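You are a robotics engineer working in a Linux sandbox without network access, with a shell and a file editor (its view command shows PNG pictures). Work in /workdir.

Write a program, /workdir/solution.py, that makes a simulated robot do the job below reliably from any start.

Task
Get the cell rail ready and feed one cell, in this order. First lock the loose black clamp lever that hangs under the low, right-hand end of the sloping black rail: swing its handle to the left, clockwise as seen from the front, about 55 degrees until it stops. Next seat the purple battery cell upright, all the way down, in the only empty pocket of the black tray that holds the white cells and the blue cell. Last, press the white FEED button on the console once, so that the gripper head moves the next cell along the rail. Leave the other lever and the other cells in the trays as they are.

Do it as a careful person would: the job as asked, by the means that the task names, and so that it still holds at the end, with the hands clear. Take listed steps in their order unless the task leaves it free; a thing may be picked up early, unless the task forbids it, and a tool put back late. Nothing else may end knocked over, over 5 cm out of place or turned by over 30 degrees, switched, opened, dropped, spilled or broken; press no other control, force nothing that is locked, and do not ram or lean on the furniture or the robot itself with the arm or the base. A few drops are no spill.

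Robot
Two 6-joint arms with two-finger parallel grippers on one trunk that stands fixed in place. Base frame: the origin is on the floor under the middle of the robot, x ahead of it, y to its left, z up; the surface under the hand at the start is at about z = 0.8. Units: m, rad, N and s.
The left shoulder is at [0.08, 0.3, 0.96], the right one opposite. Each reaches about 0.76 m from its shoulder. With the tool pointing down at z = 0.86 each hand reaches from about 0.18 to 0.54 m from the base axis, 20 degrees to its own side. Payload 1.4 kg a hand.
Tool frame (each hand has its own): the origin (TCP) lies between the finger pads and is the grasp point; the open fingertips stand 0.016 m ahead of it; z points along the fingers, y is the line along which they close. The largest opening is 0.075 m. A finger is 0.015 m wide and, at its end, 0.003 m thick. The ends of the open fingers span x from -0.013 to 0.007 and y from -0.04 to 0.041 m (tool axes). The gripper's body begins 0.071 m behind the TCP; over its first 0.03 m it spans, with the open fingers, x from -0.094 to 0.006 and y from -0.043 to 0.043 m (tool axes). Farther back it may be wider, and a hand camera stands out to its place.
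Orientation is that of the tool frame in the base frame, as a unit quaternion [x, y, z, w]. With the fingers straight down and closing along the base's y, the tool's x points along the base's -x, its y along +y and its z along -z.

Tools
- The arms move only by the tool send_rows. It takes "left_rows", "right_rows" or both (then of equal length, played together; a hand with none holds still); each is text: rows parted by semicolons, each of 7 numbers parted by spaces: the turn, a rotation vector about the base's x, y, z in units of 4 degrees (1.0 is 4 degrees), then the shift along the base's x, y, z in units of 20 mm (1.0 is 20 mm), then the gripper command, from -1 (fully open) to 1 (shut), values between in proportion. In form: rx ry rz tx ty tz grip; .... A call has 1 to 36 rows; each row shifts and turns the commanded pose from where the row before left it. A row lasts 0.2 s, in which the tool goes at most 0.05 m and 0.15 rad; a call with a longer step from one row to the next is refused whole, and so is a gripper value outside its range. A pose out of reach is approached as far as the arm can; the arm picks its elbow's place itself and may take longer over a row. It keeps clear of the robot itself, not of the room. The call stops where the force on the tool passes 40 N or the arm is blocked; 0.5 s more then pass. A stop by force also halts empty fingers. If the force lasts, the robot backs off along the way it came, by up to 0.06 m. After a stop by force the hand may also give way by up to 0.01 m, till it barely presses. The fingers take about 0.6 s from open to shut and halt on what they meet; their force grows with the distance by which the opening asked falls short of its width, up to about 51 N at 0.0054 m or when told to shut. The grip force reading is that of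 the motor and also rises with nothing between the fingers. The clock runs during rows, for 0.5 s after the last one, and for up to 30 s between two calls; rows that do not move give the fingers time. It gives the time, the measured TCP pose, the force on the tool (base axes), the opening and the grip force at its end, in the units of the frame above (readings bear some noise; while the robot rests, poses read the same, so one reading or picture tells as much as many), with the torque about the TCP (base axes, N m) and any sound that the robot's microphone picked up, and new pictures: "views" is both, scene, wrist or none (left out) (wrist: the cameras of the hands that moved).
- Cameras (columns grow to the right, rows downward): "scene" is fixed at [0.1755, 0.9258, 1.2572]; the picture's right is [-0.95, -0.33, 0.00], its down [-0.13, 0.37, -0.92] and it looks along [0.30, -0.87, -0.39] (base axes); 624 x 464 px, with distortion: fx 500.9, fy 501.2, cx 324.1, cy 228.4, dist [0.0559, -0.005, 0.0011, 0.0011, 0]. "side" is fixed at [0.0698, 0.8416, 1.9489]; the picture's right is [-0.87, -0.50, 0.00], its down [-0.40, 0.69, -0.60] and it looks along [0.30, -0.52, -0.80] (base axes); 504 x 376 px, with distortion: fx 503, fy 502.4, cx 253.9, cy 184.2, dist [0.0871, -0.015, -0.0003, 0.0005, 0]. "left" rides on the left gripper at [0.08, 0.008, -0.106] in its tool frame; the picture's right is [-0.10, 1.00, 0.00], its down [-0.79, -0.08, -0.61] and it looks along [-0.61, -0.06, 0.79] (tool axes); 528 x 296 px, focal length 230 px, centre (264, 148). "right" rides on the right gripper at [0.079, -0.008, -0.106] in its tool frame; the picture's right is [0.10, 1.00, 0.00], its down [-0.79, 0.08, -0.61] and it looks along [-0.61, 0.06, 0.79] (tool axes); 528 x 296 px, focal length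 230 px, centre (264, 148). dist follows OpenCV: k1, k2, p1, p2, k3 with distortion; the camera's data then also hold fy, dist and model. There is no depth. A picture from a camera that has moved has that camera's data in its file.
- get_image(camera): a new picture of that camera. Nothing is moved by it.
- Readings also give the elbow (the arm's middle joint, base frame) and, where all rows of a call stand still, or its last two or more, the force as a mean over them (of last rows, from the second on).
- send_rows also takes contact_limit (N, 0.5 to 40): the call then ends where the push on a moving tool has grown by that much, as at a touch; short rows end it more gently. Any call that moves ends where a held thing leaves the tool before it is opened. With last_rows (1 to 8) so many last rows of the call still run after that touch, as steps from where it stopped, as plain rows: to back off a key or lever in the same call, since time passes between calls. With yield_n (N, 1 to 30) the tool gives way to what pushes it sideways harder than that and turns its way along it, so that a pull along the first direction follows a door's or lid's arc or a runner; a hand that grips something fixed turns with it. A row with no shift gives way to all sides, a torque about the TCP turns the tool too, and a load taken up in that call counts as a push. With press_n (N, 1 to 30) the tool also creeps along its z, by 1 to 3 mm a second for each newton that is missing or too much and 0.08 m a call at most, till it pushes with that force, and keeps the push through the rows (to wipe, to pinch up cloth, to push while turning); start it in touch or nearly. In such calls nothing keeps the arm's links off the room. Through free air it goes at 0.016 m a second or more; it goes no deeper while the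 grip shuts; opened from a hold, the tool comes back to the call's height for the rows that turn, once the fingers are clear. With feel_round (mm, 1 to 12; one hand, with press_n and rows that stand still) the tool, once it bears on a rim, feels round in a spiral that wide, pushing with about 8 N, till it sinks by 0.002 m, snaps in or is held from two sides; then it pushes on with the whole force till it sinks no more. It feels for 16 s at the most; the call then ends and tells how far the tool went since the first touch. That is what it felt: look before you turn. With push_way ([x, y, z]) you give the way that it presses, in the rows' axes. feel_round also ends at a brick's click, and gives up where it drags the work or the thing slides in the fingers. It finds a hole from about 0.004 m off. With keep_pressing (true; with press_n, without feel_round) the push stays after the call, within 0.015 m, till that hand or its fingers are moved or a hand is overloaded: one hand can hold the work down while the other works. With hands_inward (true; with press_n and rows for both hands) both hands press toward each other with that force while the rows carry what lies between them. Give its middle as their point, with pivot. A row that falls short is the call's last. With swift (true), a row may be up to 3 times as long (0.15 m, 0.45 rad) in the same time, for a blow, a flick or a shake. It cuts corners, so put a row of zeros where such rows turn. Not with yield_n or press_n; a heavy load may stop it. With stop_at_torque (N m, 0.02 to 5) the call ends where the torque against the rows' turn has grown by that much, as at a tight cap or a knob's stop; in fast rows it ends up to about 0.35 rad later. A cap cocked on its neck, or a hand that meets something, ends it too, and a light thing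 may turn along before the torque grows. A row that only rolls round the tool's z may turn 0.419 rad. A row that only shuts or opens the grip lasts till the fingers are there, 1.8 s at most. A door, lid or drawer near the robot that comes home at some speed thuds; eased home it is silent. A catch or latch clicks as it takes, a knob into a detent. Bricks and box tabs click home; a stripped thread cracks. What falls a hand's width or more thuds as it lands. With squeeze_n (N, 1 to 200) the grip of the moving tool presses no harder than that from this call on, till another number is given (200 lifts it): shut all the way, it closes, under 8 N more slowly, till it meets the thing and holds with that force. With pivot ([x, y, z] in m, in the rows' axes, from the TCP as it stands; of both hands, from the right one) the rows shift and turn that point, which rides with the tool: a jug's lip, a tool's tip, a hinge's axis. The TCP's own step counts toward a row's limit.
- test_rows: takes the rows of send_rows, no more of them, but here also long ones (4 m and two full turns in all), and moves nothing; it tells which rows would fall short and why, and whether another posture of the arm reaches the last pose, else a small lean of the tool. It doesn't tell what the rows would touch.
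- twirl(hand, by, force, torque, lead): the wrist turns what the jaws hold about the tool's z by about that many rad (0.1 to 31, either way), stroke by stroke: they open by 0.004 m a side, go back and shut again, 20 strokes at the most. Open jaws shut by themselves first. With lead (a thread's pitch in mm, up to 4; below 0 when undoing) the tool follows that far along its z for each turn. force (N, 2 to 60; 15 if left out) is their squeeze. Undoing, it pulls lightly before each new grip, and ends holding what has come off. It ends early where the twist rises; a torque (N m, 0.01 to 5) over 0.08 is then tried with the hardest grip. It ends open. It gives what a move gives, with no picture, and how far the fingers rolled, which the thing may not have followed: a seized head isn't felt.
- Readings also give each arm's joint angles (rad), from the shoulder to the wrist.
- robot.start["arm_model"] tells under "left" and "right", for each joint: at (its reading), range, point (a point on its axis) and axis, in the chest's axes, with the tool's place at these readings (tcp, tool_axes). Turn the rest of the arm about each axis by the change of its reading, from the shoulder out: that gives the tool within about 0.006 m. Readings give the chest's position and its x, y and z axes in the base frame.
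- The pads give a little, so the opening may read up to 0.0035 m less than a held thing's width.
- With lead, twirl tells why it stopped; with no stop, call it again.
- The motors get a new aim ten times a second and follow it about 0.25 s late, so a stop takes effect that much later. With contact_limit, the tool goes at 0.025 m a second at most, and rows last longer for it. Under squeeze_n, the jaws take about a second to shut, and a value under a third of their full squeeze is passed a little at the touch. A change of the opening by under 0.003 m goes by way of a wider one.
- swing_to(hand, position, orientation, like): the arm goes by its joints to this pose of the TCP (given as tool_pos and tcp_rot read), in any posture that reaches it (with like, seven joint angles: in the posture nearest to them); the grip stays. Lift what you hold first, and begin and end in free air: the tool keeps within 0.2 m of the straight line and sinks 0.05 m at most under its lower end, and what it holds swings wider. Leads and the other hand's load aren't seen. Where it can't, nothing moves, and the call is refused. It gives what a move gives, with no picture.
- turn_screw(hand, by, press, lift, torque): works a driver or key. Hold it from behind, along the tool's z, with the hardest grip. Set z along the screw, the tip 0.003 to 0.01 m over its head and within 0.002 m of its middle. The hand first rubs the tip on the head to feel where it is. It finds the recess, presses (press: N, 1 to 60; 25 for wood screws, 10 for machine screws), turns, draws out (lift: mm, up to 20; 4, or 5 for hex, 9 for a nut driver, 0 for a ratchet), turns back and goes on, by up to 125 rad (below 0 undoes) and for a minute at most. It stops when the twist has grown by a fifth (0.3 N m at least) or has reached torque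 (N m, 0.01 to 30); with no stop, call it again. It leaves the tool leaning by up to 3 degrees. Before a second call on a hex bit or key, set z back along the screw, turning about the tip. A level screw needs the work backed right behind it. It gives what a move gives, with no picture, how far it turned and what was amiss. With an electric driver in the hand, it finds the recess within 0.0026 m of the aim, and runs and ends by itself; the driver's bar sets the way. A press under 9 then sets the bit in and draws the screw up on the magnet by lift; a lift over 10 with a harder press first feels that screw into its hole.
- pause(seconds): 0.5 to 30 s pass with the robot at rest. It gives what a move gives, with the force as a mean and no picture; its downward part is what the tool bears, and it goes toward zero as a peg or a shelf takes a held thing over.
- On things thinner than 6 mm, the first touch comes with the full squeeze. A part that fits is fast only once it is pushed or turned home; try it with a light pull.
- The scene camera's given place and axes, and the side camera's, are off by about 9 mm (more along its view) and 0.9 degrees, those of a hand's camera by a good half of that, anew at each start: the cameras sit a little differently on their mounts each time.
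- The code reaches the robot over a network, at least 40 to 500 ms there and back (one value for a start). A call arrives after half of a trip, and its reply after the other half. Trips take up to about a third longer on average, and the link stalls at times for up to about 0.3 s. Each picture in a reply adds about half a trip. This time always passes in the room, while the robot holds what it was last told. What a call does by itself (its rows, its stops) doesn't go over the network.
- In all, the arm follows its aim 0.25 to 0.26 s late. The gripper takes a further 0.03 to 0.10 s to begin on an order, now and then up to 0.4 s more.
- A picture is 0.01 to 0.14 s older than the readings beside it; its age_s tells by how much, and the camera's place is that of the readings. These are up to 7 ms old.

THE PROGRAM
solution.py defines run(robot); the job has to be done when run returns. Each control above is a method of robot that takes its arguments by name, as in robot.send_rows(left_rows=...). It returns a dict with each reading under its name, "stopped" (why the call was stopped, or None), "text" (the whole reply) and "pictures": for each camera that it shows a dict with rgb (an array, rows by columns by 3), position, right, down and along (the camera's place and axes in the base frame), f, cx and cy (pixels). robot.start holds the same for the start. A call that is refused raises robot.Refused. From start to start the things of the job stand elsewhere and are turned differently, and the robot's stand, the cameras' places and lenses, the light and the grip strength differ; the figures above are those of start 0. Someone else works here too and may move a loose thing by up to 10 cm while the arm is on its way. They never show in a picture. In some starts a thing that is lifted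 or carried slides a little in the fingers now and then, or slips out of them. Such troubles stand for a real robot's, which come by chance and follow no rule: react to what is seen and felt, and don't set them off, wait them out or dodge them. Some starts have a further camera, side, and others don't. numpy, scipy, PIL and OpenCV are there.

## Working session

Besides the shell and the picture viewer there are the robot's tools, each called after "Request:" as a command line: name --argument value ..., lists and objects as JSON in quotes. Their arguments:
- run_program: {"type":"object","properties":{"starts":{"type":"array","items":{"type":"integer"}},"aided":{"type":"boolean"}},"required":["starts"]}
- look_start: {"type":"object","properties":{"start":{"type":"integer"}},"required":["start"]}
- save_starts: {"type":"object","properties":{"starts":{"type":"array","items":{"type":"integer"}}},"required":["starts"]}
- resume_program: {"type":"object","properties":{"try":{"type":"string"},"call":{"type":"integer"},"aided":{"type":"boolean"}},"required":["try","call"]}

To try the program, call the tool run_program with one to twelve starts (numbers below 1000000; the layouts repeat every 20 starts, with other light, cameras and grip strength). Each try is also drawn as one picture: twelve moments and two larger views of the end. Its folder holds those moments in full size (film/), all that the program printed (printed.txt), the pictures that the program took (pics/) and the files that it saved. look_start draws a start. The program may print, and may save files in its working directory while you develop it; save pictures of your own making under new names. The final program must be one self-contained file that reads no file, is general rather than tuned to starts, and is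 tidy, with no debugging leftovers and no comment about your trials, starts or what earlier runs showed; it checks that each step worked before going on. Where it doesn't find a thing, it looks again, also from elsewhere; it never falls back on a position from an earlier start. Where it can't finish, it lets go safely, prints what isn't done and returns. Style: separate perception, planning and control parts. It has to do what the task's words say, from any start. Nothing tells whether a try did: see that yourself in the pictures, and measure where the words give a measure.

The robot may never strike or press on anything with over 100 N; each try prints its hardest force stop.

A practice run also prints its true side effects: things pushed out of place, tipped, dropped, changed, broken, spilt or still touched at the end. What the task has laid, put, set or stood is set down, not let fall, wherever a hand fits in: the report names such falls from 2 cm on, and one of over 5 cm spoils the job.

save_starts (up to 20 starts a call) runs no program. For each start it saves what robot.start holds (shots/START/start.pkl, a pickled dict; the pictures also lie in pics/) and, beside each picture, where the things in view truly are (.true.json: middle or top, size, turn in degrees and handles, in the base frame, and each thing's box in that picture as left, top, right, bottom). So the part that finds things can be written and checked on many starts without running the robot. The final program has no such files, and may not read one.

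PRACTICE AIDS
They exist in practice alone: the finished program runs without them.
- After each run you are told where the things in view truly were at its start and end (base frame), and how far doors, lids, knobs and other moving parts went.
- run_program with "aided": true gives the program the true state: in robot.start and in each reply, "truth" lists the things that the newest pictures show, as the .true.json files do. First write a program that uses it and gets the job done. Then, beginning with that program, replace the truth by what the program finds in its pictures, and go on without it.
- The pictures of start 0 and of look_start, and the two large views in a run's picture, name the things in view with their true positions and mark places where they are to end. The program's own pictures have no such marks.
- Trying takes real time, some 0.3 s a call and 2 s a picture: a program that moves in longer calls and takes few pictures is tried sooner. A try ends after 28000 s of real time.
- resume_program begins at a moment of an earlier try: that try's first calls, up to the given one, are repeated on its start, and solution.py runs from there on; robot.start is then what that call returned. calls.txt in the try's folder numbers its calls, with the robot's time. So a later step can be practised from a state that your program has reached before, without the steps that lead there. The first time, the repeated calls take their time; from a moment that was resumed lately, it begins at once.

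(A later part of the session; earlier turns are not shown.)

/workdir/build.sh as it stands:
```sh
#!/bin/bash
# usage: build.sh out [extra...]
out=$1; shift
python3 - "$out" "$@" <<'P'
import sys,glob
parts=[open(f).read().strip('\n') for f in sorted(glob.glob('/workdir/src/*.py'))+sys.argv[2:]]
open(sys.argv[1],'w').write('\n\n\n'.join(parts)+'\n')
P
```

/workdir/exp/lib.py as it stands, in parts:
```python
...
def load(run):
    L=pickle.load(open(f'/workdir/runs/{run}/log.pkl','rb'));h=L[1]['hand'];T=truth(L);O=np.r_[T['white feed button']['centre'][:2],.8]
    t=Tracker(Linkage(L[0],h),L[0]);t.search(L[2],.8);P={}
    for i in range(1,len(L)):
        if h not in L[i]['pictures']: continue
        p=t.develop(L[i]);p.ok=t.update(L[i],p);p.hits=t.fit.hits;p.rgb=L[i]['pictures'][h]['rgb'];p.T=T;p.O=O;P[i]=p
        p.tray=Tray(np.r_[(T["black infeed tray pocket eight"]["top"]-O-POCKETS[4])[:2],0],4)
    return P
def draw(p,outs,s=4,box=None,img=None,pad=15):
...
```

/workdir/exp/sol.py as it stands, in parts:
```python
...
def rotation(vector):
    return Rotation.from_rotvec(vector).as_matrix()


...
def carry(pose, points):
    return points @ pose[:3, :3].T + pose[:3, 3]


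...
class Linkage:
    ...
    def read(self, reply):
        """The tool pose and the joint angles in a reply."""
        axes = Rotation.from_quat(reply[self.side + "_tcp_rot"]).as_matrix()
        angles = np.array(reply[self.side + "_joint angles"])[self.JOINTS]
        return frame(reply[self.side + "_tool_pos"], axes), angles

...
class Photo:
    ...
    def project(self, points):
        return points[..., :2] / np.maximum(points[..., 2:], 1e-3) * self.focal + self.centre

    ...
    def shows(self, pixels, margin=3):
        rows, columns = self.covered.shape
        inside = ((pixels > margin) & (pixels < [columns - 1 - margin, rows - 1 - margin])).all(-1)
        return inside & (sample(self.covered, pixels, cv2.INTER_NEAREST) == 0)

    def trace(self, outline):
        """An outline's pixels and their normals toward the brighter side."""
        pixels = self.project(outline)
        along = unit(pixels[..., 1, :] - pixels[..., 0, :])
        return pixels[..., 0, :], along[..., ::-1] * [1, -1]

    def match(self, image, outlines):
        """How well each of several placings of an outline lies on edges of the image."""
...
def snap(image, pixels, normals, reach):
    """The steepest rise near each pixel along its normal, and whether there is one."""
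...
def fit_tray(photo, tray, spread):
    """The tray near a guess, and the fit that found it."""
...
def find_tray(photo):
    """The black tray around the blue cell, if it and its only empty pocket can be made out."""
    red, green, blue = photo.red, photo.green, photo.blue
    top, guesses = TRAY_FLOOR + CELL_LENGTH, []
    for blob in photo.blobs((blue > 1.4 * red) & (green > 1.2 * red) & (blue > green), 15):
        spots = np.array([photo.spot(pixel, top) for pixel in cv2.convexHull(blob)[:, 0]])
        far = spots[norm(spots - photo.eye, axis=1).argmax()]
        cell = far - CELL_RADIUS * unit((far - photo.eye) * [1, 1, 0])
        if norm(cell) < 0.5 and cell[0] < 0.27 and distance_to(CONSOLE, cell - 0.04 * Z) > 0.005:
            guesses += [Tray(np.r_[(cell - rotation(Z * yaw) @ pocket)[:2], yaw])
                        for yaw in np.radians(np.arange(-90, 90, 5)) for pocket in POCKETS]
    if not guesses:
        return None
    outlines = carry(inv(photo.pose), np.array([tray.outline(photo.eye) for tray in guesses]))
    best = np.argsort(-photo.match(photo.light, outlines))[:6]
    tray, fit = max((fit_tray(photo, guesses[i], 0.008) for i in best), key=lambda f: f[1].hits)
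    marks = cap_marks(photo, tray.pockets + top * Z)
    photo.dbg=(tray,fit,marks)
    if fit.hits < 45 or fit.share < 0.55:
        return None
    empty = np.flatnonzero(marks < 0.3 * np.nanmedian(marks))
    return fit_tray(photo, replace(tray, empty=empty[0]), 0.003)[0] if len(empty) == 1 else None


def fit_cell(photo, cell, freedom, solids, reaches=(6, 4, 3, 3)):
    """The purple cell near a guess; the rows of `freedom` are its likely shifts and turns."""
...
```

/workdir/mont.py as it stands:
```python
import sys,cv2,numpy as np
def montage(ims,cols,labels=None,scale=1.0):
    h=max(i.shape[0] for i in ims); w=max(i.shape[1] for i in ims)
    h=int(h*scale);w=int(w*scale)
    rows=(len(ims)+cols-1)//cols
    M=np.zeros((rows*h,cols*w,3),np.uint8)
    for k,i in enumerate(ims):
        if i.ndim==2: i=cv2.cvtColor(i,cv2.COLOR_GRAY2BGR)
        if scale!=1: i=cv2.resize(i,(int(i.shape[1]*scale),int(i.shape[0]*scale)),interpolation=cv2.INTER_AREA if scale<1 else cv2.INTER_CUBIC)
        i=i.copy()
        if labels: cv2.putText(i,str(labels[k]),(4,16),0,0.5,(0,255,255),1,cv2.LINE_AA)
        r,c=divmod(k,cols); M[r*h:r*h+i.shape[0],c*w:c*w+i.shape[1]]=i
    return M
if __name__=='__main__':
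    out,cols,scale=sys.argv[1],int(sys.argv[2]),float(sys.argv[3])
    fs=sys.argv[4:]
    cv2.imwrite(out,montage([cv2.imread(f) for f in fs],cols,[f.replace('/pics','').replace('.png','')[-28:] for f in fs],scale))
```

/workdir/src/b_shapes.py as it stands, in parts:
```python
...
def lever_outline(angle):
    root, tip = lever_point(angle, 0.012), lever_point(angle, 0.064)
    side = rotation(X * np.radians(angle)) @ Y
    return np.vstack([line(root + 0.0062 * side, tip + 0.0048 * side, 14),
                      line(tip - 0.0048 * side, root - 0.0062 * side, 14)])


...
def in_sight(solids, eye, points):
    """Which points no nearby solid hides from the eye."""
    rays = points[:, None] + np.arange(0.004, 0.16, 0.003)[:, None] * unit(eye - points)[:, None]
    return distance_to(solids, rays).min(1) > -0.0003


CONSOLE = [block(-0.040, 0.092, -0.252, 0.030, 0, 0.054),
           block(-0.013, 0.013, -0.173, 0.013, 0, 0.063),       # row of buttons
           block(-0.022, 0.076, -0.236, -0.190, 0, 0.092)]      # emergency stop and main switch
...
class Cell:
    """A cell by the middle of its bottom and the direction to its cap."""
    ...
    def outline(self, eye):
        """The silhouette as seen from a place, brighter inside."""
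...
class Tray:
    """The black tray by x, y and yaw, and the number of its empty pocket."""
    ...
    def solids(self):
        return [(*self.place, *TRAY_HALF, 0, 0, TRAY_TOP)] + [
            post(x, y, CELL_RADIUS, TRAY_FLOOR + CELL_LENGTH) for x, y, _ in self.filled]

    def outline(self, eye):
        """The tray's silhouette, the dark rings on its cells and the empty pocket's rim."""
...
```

View /workdir/v/a.png

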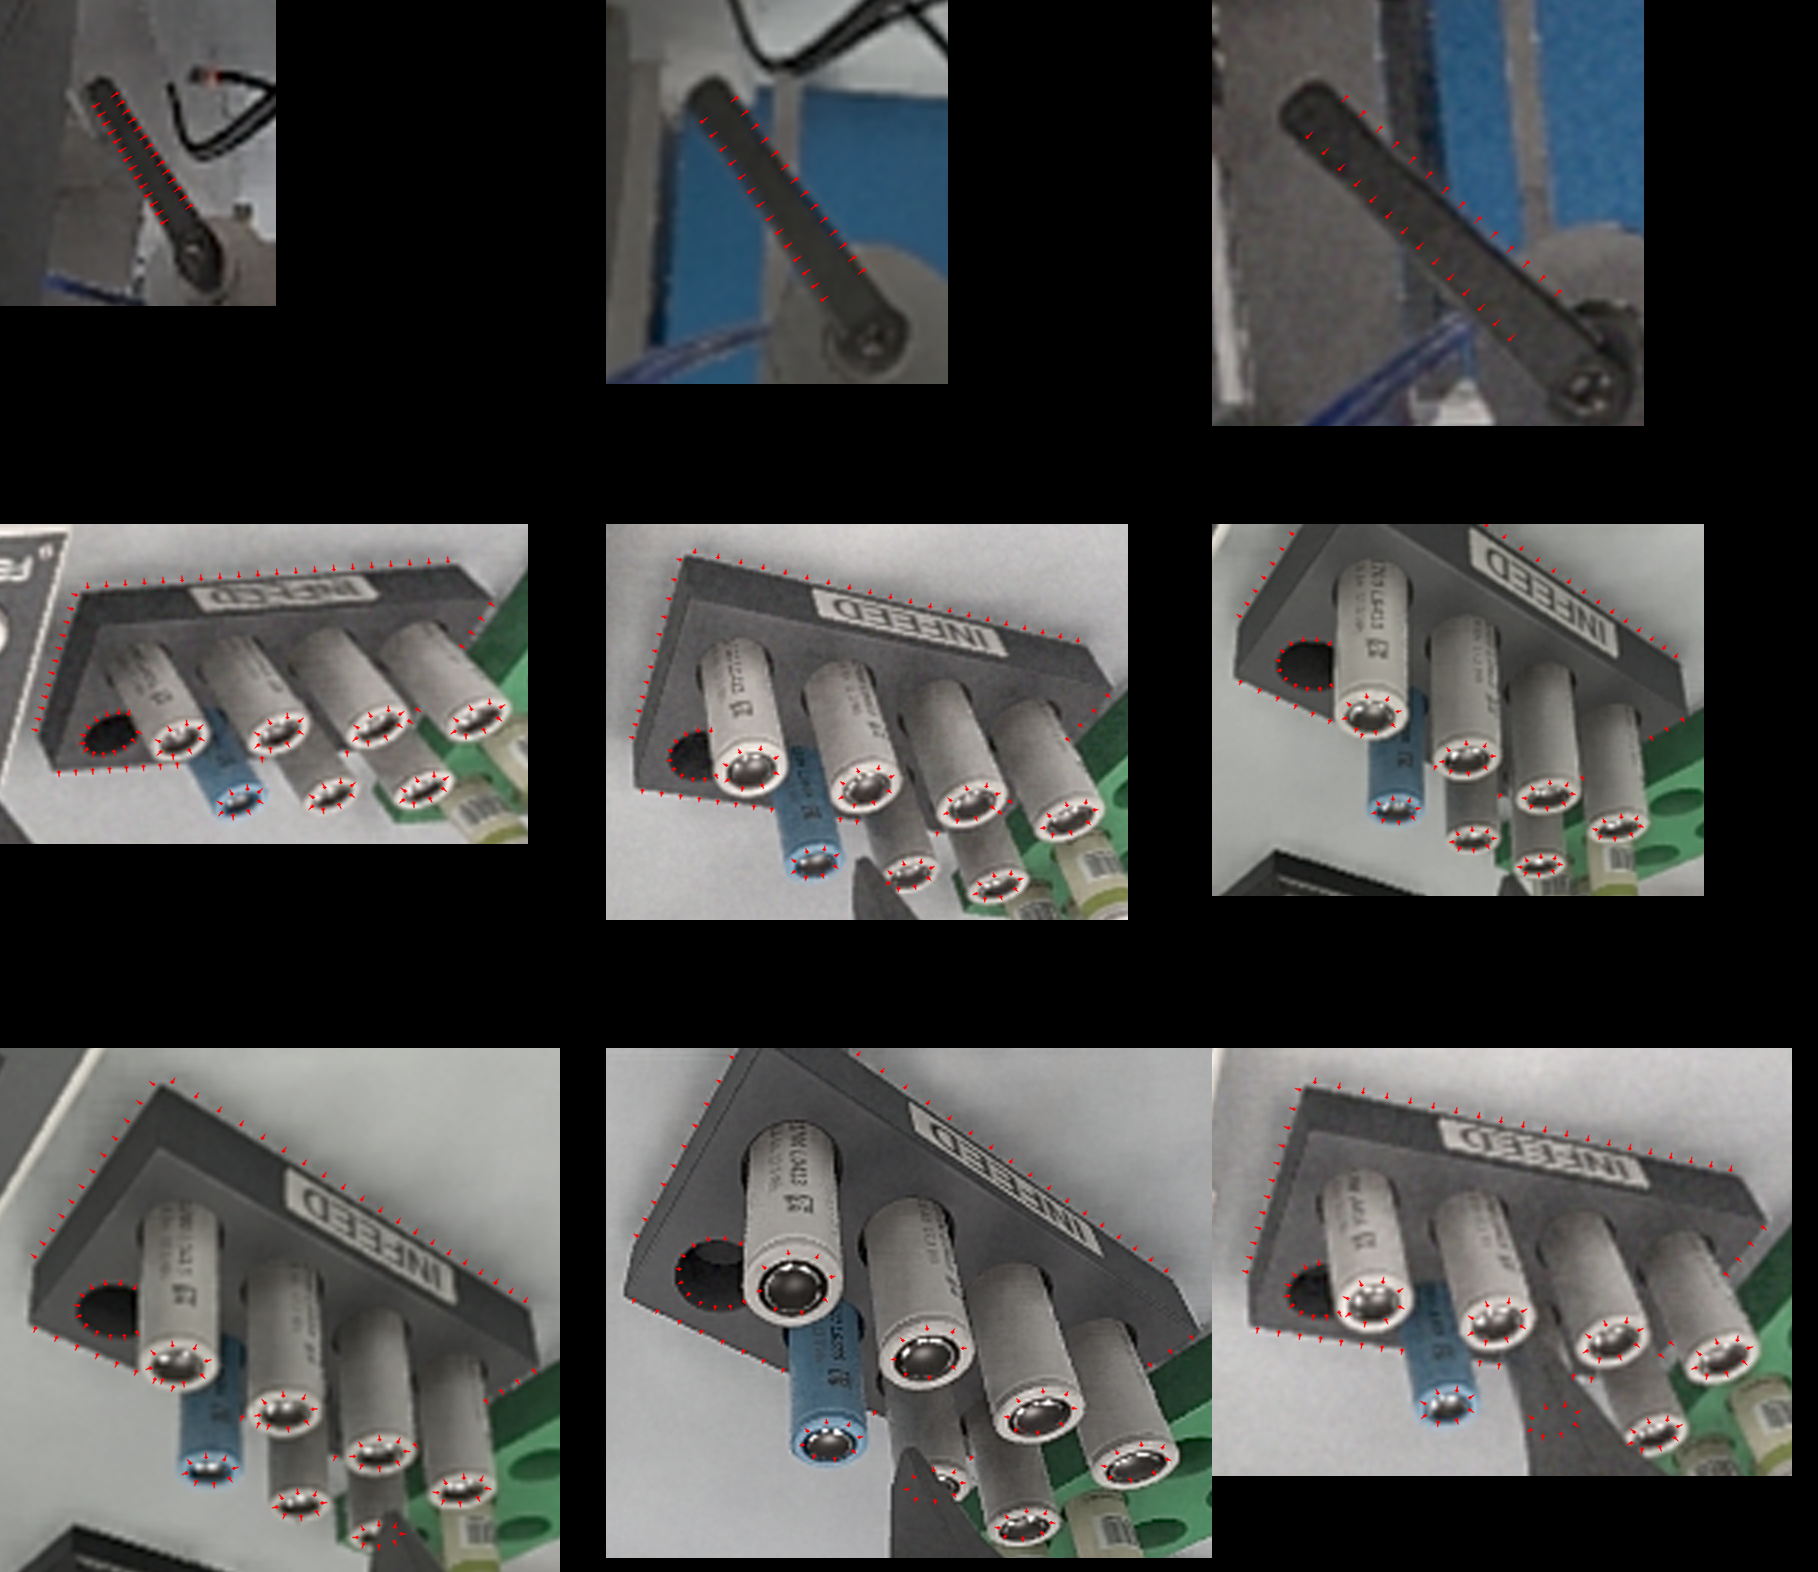

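```bash
cd /workdir && python3 - <<'E'
s=open('src/b_shapes.py').read()
s=s.replace("side = rotation(X * np.radians(angle)) @ Y","side = rotation(X * np.radians(angle)) @ -Y")
open('src/b_shapes.py','w').write(s)
s=open('src/d_things.py').read()
s=s.replace("""    outlines = carry(inv(photo.pose), np.array([tray.outline(photo.eye) for tray in guesses]))
    best = np.argsort(-photo.match(photo.light, outlines))[:6]
    tray, fit = max((fit_tray(photo, guesses[i], 0.008) for i in best), key=lambda f: f[1].hits)
""","""    outlines = np.array([tray.outline(photo.eye) for tray in guesses])
    shifts = np.array(list(product(*[np.arange(-0.016, 0.017, 0.004)] * 2, [0])))
    scores = np.array([photo.match(photo.light, carry(inv(photo.pose), outlines + shift))
                       for shift in shifts])
    best = [Tray(guesses[i].place + shifts[scores[:, i].argmax()])
            for i in np.argsort(-scores.max(0))[:6]]
    tray, fit = max((fit_tray(photo, tray, 0.008) for tray in best), key=lambda f: f[1].hits)
""")
open('src/d_things.py','w').write(s)
E
./build.sh exp/sol.py
cat > exp/t5.py <<'E'
from lib import *
import sol
from scipy.optimize import least_squares
runs=('005_start9','005_start13','005_start18','005_start3');O=[];C=[]
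def outl(p,place,par):
    sol.TRAY_HALF=par[:2];sol.TRAY_TOP=par[2];sol.CAP_RADIUS=par[3];sol.TRAY_FLOOR=par[4];sol.POCKET_RADIUS=par[5]
    return Tray(place,4).outline(p.eye)+Z*par[6]
p0=np.array([.041,.079,.026,.0074,.003,.012,0])
for k,r in enumerate(runs):
    for i,p in load(r).items():
        if p.hits<90: continue
        outl(p,p.tray.place,p0);t,f=fit_tray(p,p.tray,.003)
        if f.hits>60:
            o=t.outline(p.eye);v=in_sight(t.solids()+CONSOLE,p.eye,o[:,0]);px,n=p.trace(carry(inv(p.pose),o));q,g=snap(p.light,px,n,2);O.append((k,p,q,n,g&v&p.shows(px)))
        c=Cell((p.T['purple returned cell']['centre']-p.O)*[1,1,0],Z);c2,f=fit_cell(p,c,np.diag([.003]*6)[:2],CONSOLE)
        if f.shown>44:
            px,n=p.trace(carry(inv(p.pose),c2.outline(p.eye)));q,g=snap(p.purple,px,n,3);q2,g2=snap(p.light,px,-n,3);C.append((k,p,c,q,n,g&p.shows(px),q2))
def res(x): return [((p.project(carry(inv(p.pose),outl(p,p.tray.place+x[7+3*k:10+3*k],p0+x[:7])[:,0]))-q)*n).sum(1)*g for k,p,q,n,g in O]
s=least_squares(lambda x:np.concatenate(res(x)),np.zeros(19),loss='cauchy',f_scale=.3,x_scale=1e-3,diff_step=None);print(len(O),(p0+s.x[:7])*1e3,s.x[7:].reshape(4,3)*1e3)
R=np.array(res(s.x));R[R==0]=np.nan;print(np.nanmedian(R,0).round(1)[64:]);
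for k in range(4):
    R=np.array([((p.project(carry(inv(p.pose),c.outline(p.eye)[:,0]+[*s.x[7+3*k:9+3*k],0]))-q)*n).sum(1) for kk,p,c,q,n,g,q2 in C if kk==k])
    if len(R):print(k,len(R),np.median(R,0).round(1))
ims=[]
for k,p,c,*_ in C[::4][:5]:
    ims+=[draw(p,[c.outline(p.eye)],5,pad=6),draw(p,[c.outline(p.eye)],5,img=p.purple*4+20,pad=6)]
cv2.imwrite('/workdir/v/a.png',montage(ims,4))
E
python3 exp/t5.py 2>/dev/null
```

```text
60 [40.61 78.45 25.14  7.3   2.2  12.54  1.92] [[ 0.3  -0.08  0.5 ]
 [-0.34 -0.27  0.23]
 [-0.23 -0.22  0.52]
 [ 0.02  0.06  0.17]]
[-0.   0.1  0.1  0.1  0.  -0.   0.  -0.1 -0.1  0.   0.3  0.1  0.1  0.   0.  -0.1 -0.   0.5  0.2  0.2  0.   0.   0.2 -0.1  0.   0.2  0.7  0.2  0.1  0.1  0.1 -0.1 -0.1 -0.   0.1  0.1  0.2  0.1  0.1
  0.1  0.2 -0.1 -0.1 -0.1 -0.1 -0.1 -0.  -0.1 -0.1  0.8  1.4  0.   0.1  0.   0.  -0.1  0.   0.4  1.1  0.2  0.2  0.1  0.2  0.1  0.   0.3  1.1  0.1  0.2  0.3  0.3  0.1]
1 10 [-0.4 -0.4 -0.4 -0.4 -0.3 -0.2 -0.1 -0.2 -0.3 -0.4 -0.4 -0.2 -0.4 -0.4 -0.2 -0.   0.5  0.7  0.9  1.   0.9  0.7  0.5  0.2 -0.5 -0.6 -0.6 -0.7 -0.5 -0.4 -0.5 -0.5 -0.3 -0.5 -0.4 -0.6 -0.5 -0.4 -0.4
 -0.4 -1.7 -1.7 -1.7 -1.8 -1.9 -1.8 -1.5 -1.2]
2 2 [-0.7 -0.6 -0.4 -0.2  0.1 -0.4 -0.4 -0.5 -0.5 -0.6 -0.8 -0.9 -1.  -0.9 -0.9 -0.7 -0.2  0.2  0.4  0.5  0.6  0.5  0.5  0.4  0.4  0.2 -0.3 -0.2  0.3 -0.2 -0.2  0.5 -0.2 -0.   0.1 -0.2 -0.2 -0.3  0.4
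 -0.1 -0.3 -0.5 -0.7 -1.2 -0.7 -1.3 -1.4 -1.1]
```

View /workdir/v/a.png

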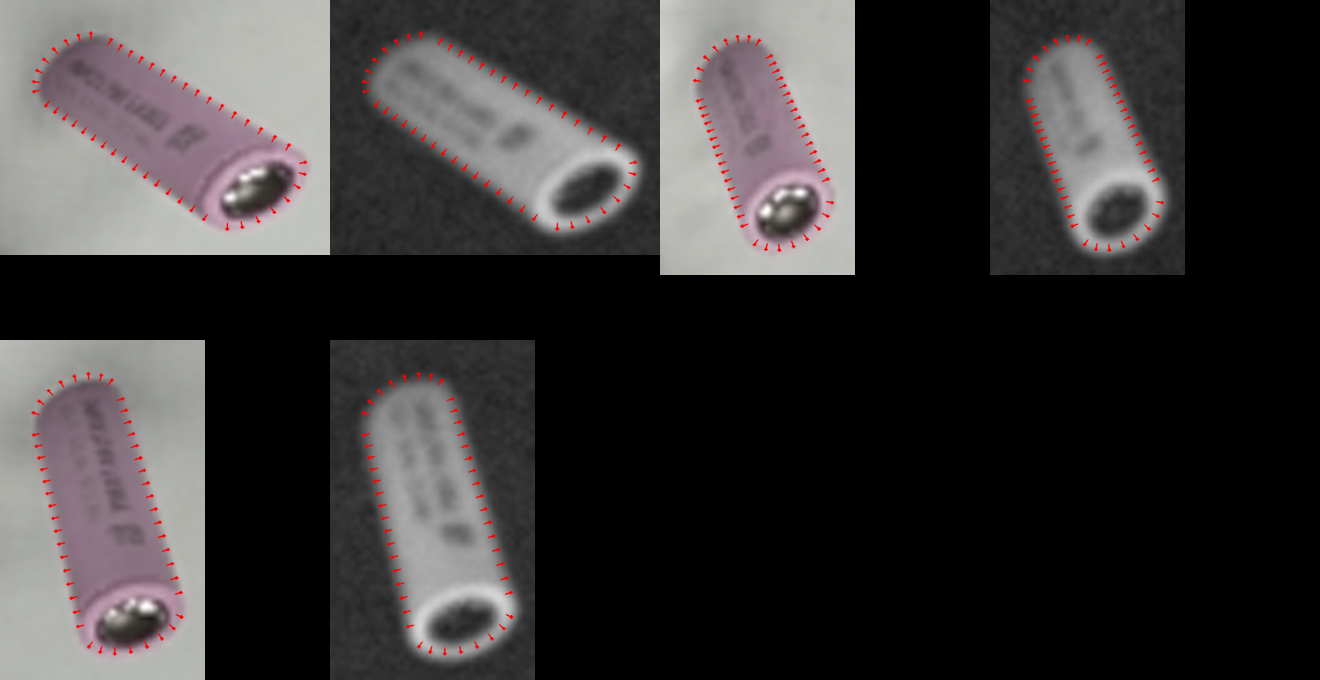

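```bash
cd /workdir && ls && ls src exp runs && cat build.sh && cat src/a_geometry.py src/b_shapes.py
```

```text
build.sh
exp
lst.py
lst2.py
mont.py
pics
runs
shots
solution.py
src
start0
v
zoom.py
exp:
ba.py
base.py
e1.py
e2.py
e3.py
err.py
fing.pkl
fing.py
lag.py
lib.py
man.py
poses.pkl
show.py
sol.py
t1.py
t2.py
t3.py
t4.py
t5.py
tri.py
trk.py
vis.py
vs.pkl
z.py

runs:
003_start12
004_start0
004_start2
005_start13
005_start18
005_start3
005_start9
006_start32

src:
a_geometry.py
b_shapes.py
c_photo.py
d_things.py
#!/bin/bash
# usage: build.sh out [extra...]
out=$1; shift
python3 - "$out" "$@" <<'P'
import sys,glob
parts=[open(f).read().strip('\n') for f in sorted(glob.glob('/workdir/src/*.py'))+sys.argv[2:]]
open(sys.argv[1],'w').write('\n\n\n'.join(parts)+'\n')
P
"""Lock the rail's clamp lever, seat the purple cell in the black tray, then press FEED once.

Places are given in the bench frame: its origin lies on the table under the FEED button, x points
from the console's front to the rail, y to the left and z up. The hand camera finds that frame and
keeps track of it, which also makes up for the errors of the arm's own readings.

Parts: geometry, shapes, perception, planning, control, and the job that ties them together.
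"""
from dataclasses import dataclass, replace
from itertools import product

import cv2
import numpy as np
from numpy.linalg import inv, norm, solve
from scipy.spatial.transform import Rotation


class Trouble(Exception):
    """A step cannot be finished."""


# ======================================================================================
# Geometry
# ======================================================================================

X, Y, Z = np.eye(3)


def unit(v):
    return v / np.maximum(norm(v, axis=-1, keepdims=True), 1e-12)


def rotation(vector):
    return Rotation.from_rotvec(vector).as_matrix()


def turn_of(matrix):
    return Rotation.from_matrix(matrix).as_rotvec()


def frame(place=(0, 0, 0), axes=np.eye(3)):
    pose = np.eye(4)
    pose[:3, :3], pose[:3, 3] = axes, place
    return pose


def motion(step):
    """The pose for a shift followed by a rotation vector."""
    return frame(step[:3], rotation(step[3:6]))


def flat(x, y, yaw):
    return frame((x, y, 0), rotation(Z * yaw))


def shifted(pose, by):
    return frame(pose[:3, 3] + by, pose[:3, :3])


def nudged(pose, step):
    """The pose shifted, and turned about its own origin, along the outer axes."""
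    return frame(pose[:3, 3] + step[:3], rotation(step[3:]) @ pose[:3, :3])


def gap(start, end):
    """The step by which `nudged` turns one pose into the other."""
    return np.r_[end[:3, 3] - start[:3, 3], turn_of(end[:3, :3] @ start[:3, :3].T)]


def carry(pose, points):
    return points @ pose[:3, :3].T + pose[:3, 3]


def tool_pose(place, yaw=0.0, pitch=0.0, roll=0.0):
    """A tool pose from angles in degrees: fingers down at pitch 0, level along the yaw at 90."""
    yaw, pitch, roll = np.radians([yaw, pitch, roll])
    down = np.diag([-1.0, 1.0, -1.0])
    return frame(place, rotation(Z * yaw) @ rotation(-Y * pitch) @ down @ rotation(Z * roll))


def bearing(v):
    return np.degrees(np.arctan2(v[1], v[0]))


def slopes(function, at):
    """A function's value and its numerical Jacobian."""
    value = function(at)
    return value, np.array([(function(at + 1e-6 * e) - value) / 1e-6 for e in np.eye(len(at))]).T


class Linkage:
    """Kinematics of one arm in the base frame."""

    JOINTS = [0, 1, 3, 4, 5, 6]

    def __init__(self, start, side):
        model = start["arm_model"][side]
        chest = frame(start["chest position"], np.array(start["chest axes"]).T)
        self.side = side
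        self.home = np.array(model["at"])[self.JOINTS]
        self.low, self.high = np.array(model["range"])[self.JOINTS].T
        self.points = carry(chest, np.array(model["point"])[self.JOINTS])
        self.axes = unit(np.array(model["axis"])[self.JOINTS] @ chest[:3, :3].T)
        self.tool = chest @ frame(model["tcp"], rotation(turn_of(np.array(model["tool_axes"]).T)))

    def read(self, reply):
        """The tool pose and the joint angles in a reply."""
        axes = Rotation.from_quat(reply[self.side + "_tcp_rot"]).as_matrix()
        angles = np.array(reply[self.side + "_joint angles"])[self.JOINTS]
        return frame(reply[self.side + "_tool_pos"], axes), angles

    def forward(self, angles):
        """The tool pose, its Jacobian and the places of the joints."""
        pose, axes, points = np.eye(4), np.empty((6, 3)), np.empty((6, 3))
        for i, turn in enumerate(rotation(self.axes * (angles - self.home)[:, None])):
            axes[i], points[i] = pose[:3, :3] @ self.axes[i], carry(pose, self.points[i])
            pose = pose @ frame(self.points[i] - turn @ self.points[i], turn)
        pose = pose @ self.tool
        return pose, np.vstack([np.cross(axes, pose[:3, 3] - points).T, axes.T]), points

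    def inverse(self, pose, seed):
        """Joint angles for a tool pose, and whether they reach it."""
        angles, weight = seed.copy(), np.array([1, 1, 1, 0.2, 0.2, 0.2])
        for _ in range(30):
            now, jacobian, _ = self.forward(angles)
            error, jacobian = gap(now, pose) * weight, jacobian * weight[:, None]
            if norm(error) < 2e-5:
                break
            step = solve(jacobian.T @ jacobian + 1e-5 * np.eye(6), jacobian.T @ error)
            angles = np.clip(angles + step * min(1, 0.4 / abs(step).max()), self.low, self.high)
        return angles, norm(error) < 3e-4
# ======================================================================================
# Shapes
#
# An outline is an array of point pairs. Each pair is a sample on an edge and a point just
# beyond it along that edge; the darker side is on the right for one who looks along the edge.
# ======================================================================================

CELL_RADIUS, CELL_LENGTH, CAP_RADIUS = 0.0105, 0.070, 0.0078
TRAY_HALF, TRAY_TOP, TRAY_FLOOR, POCKET_RADIUS = np.array([0.041, 0.079]), 0.026, 0.003, 0.012
POCKETS = np.array([(x, y, 0) for x in (-0.019, 0.019) for y in (-0.057, -0.019, 0.019, 0.057)])
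BUTTON_TOP, BUTTON_PITCH, BUTTON_RADIUS = 0.0617, 0.040, 0.0085
LEVER_PIVOT = np.array([0.279, -0.192, 0.197])
LEVER_LOOSE, LEVER_LOCKED = -39.0, 16.0     # degrees from straight down, toward the left

# Corners of a finger: tool x, distance outward from its pad, tool z.
FINGER = np.array([(5.9, 0.36, 15.6), (6.4, 2.74, 14.8), (6.75, 7.35, -12.2), (7.2, 20.6, -45.1),
                   (-5.9, -0.2, 13.8), (-38.7, 1.27, -24.1), (7, 25, -60), (-20, 30, -72),
                   (-90, 0, -70), (0, 0, -72)]) / 1000


def line(start, end, count):
    start, end = np.array(start, float), np.array(end, float)
    points = start + (np.arange(count)[:, None] + 0.5) / count * (end - start)
    return np.stack([points, points + 1e-4 * unit(end - start)], 1)


def arc(centre, radius, start, end, count):
    """A level arc: brighter inside if it runs counter-clockwise as seen from above."""
    angles = np.linspace(start, end, count)[:, None] + [0, 0.01 * np.sign(end - start)]
    return centre + radius * np.stack([np.cos(angles), np.sin(angles), 0 * angles], -1)


def dark_plate(x0, x1, y0, y1, z, counts):
    """The front, left, back and right edges of a dark level rectangle."""
    corners = [(x0, y0, z), (x0, y1, z), (x1, y1, z), (x1, y0, z), (x0, y0, z)]
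    return [line(a, b, count) for a, b, count in zip(corners, corners[1:], counts)]


def finger_corners(side, opening):
    return (FINGER + Y * opening / 2) * [1, side, 1]


def finger_outline(opening):
    parts = []
    for side in (-1, 1):
        corners = finger_corners(side, opening)
        for a, b, count in ((0, 1, 3), (1, 2, 11), (2, 3, 11), (4, 0, 5), (5, 4, 12)):
            parts.append(line(*corners[[a, b][::side]], count)[1:-1])
    return np.vstack(parts)


def machine_outline(eye):
    """Edges of the console and of the rail's two pillars as seen from a place."""
    front, left, back, right = dark_plate(-0.035, 0.0872, -0.2469, 0.0249, 0.0527, (24, 12, 24, 12))
    parts = [front, left, back[:18], right[6:]]
    parts += dark_plate(0.0374, 0.071, -0.1628, 0.0069, 0.0544, (16, 5, 16, 5))
    parts.append(arc((0, -0.2128, 0.0541), 0.0268, 0.5 * np.pi, 1.4 * np.pi, 9))
    parts.append(line((0.079, -0.1853, 0.0527), (0.034, -0.1853, 0.0527), 5))
    parts.append(line((-0.0337, -0.351, 0), (-0.0337, -0.291, 0), 6))
    for y in -BUTTON_PITCH * np.arange(4):
        away = np.arctan2(y - eye[1], -eye[0])
        parts.append(arc((0, y, BUTTON_TOP + 0.0004), BUTTON_RADIUS, away - 1, away + 1, 5))
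    foot, face, step = 0.2854, 0.3075, 0.017
    for y, height in ((-0.102, 0.21), (0.218, 0.15)):
        y0, y1 = y - 0.0616, y + 0.0616
        z0, z1 = step * (eye[1] > y0), step * (eye[1] < y1)
        parts += [line((foot, y0, 0), (foot, y1, 0), 12),
                  line((foot + 0.03, y0, z0), (foot, y0, z0), 3),
                  line((foot, y1, z1), (foot + 0.03, y1, z1), 3),
                  line((face, y + 0.014, step), (face, y - 0.014, step), 4)]
        for slot in (y - 0.02, y + 0.02):
            parts += [line((face, slot + 0.0036, 0.02), (face, slot + 0.0036, height), 9),
                      line((face, slot - 0.0036, height), (face, slot - 0.0036, 0.02), 9)]
    return np.vstack(parts)


def lever_point(angle, radius):
    """A point on the handle's middle line; the handle flares toward the front."""
    return LEVER_PIVOT + rotation(X * np.radians(angle)) @ [0.013 - 0.28 * radius, 0, -radius]


def lever_outline(angle):
    root, tip = lever_point(angle, 0.012), lever_point(angle, 0.064)
    side = rotation(X * np.radians(angle)) @ -Y
    return np.vstack([line(root + 0.0062 * side, tip + 0.0048 * side, 14),
                      line(tip - 0.0048 * side, root - 0.0062 * side, 14)])


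def block(x0, x1, y0, y1, z0, z1):
    """A solid: middle x and y, yaw, half sizes, radius that is added all round, bottom and top."""
    return (x0 + x1) / 2, (y0 + y1) / 2, 0, (x1 - x0) / 2, (y1 - y0) / 2, 0, z0, z1


def post(x, y, radius, top):
    return x, y, 0, 0, 0, radius, 0, top


def distance_to(solids, points):
    """The distance of each point from the nearest solid, negative inside."""
    x, y, yaw, half_x, half_y, radius, bottom, top = np.array(solids).T
    dx, dy, z = points[..., :1] - x, points[..., 1:2] - y, points[..., 2:]
    u = abs(dx * np.cos(yaw) + dy * np.sin(yaw)) - half_x
    v = abs(dy * np.cos(yaw) - dx * np.sin(yaw)) - half_y

    def corner(a, b):
        return np.hypot(np.maximum(a, 0), np.maximum(b, 0)) + np.minimum(np.maximum(a, b), 0)

    return corner(corner(u, v) - radius, np.maximum(bottom - z, z - top)).min(-1)


def in_sight(solids, eye, points):
    """Which points no nearby solid hides from the eye."""
    rays = points[:, None] + np.arange(0.004, 0.16, 0.003)[:, None] * unit(eye - points)[:, None]
    return distance_to(solids, rays).min(1) > -0.0003


CONSOLE = [block(-0.040, 0.092, -0.252, 0.030, 0, 0.054),
           block(-0.013, 0.013, -0.173, 0.013, 0, 0.063),       # row of buttons
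           block(-0.022, 0.076, -0.236, -0.190, 0, 0.092)]      # emergency stop and main switch
MACHINE = CONSOLE + [block(-0.036, 0.050, -0.353, -0.269, 0, 0.012),        # pusher's foot,
                     block(-0.026, 0.030, -0.334, -0.288, 0, 0.232),        # pillar
                     block(-0.045, 0.300, -0.360, -0.265, 0.230, 0.300),    # and beam
                     block(0.283, 0.450, -0.700, 0.290, 0, 0.230),          # pillars, labeller
                     block(0.262, 0.450, -0.300, 0.290, 0.140, 0.450),      # rail and levers
                     block(0.150, 0.262, 0.020, 0.045, 0.305, 0.330)]       # sensor arm


@dataclass(frozen=True)
class Cell:
    """A cell by the middle of its bottom and the direction to its cap."""

    foot: np.ndarray
    axis: np.ndarray

    def at(self, height):
        return self.foot + height * self.axis

    @property
    def middle(self):
        return self.at(CELL_LENGTH / 2)

    @property
    def stands(self):
        return abs(self.axis[2]) > 0.95

    def flipped(self):
        return Cell(self.at(CELL_LENGTH), -self.axis)

    def carried(self, pose):
        return Cell(carry(pose, self.foot), pose[:3, :3] @ self.axis)

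    def varied(self, step):
        axis = rotation(step[3:]) @ self.axis
        return Cell(self.middle + step[:3] - axis * CELL_LENGTH / 2, axis)

    def outline(self, eye):
        """The silhouette as seen from a place, brighter inside."""
        level = (eye - self.foot) @ self.axis
        toward = eye - self.at(level)
        edge = np.arccos(CELL_RADIUS / max(norm(toward), 1.1 * CELL_RADIUS))
        over = 2 * np.pi * (level > CELL_LENGTH)
        under = 2 * np.pi * (level < 0)
        path = np.vstack([line((edge, 0), (edge, CELL_LENGTH), 16),
                          line((edge, CELL_LENGTH), (over - edge, CELL_LENGTH), 10)[1:-1],
                          line((-edge, CELL_LENGTH), (-edge, 0), 16),
                          line((-edge, 0), (edge - under, 0), 10)[1:-1]])
        angle, height, toward = path[..., :1], path[..., 1:], unit(toward)
        around = np.cos(angle) * toward + np.sin(angle) * np.cross(self.axis, toward)
        return self.at(height) + CELL_RADIUS * around


@dataclass(frozen=True)
class Tray:
    """The black tray by x, y and yaw, and the number of its empty pocket."""

    place: np.ndarray
    empty: int = -1

    @property
    def pockets(self):
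        return carry(flat(*self.place), POCKETS)

    @property
    def filled(self):
        return [pocket for number, pocket in enumerate(self.pockets) if number != self.empty]

    @property
    def seat(self):
        return self.pockets[self.empty] + TRAY_FLOOR * Z

    def solids(self):
        return [(*self.place, *TRAY_HALF, 0, 0, TRAY_TOP)] + [
            post(x, y, CELL_RADIUS, TRAY_FLOOR + CELL_LENGTH) for x, y, _ in self.filled]

    def outline(self, eye):
        """The tray's silhouette, the dark rings on its cells and the empty pocket's rim."""
        pose = flat(*self.place)
        (x, y), (eye_x, eye_y, _) = TRAY_HALF, carry(inv(pose), eye)
        faces_eye = eye_x < -x, eye_y > y, eye_x > x, eye_y < -y
        sides = dark_plate(-x, x, -y, y, 0, (20, 12, 20, 12))
        parts = [side + (0 if near else TRAY_TOP) * Z for side, near in zip(sides, faces_eye)]
        cap = arc((TRAY_FLOOR + CELL_LENGTH) * Z, CAP_RADIUS, 1.75 * np.pi, 0, 8)
        rim = arc(TRAY_TOP * Z, POCKET_RADIUS, 1.875 * np.pi, 0, 16)
        parts += [(rim if number == self.empty else cap) + at for number, at in enumerate(POCKETS)]
        return carry(pose, np.vstack(parts))
```

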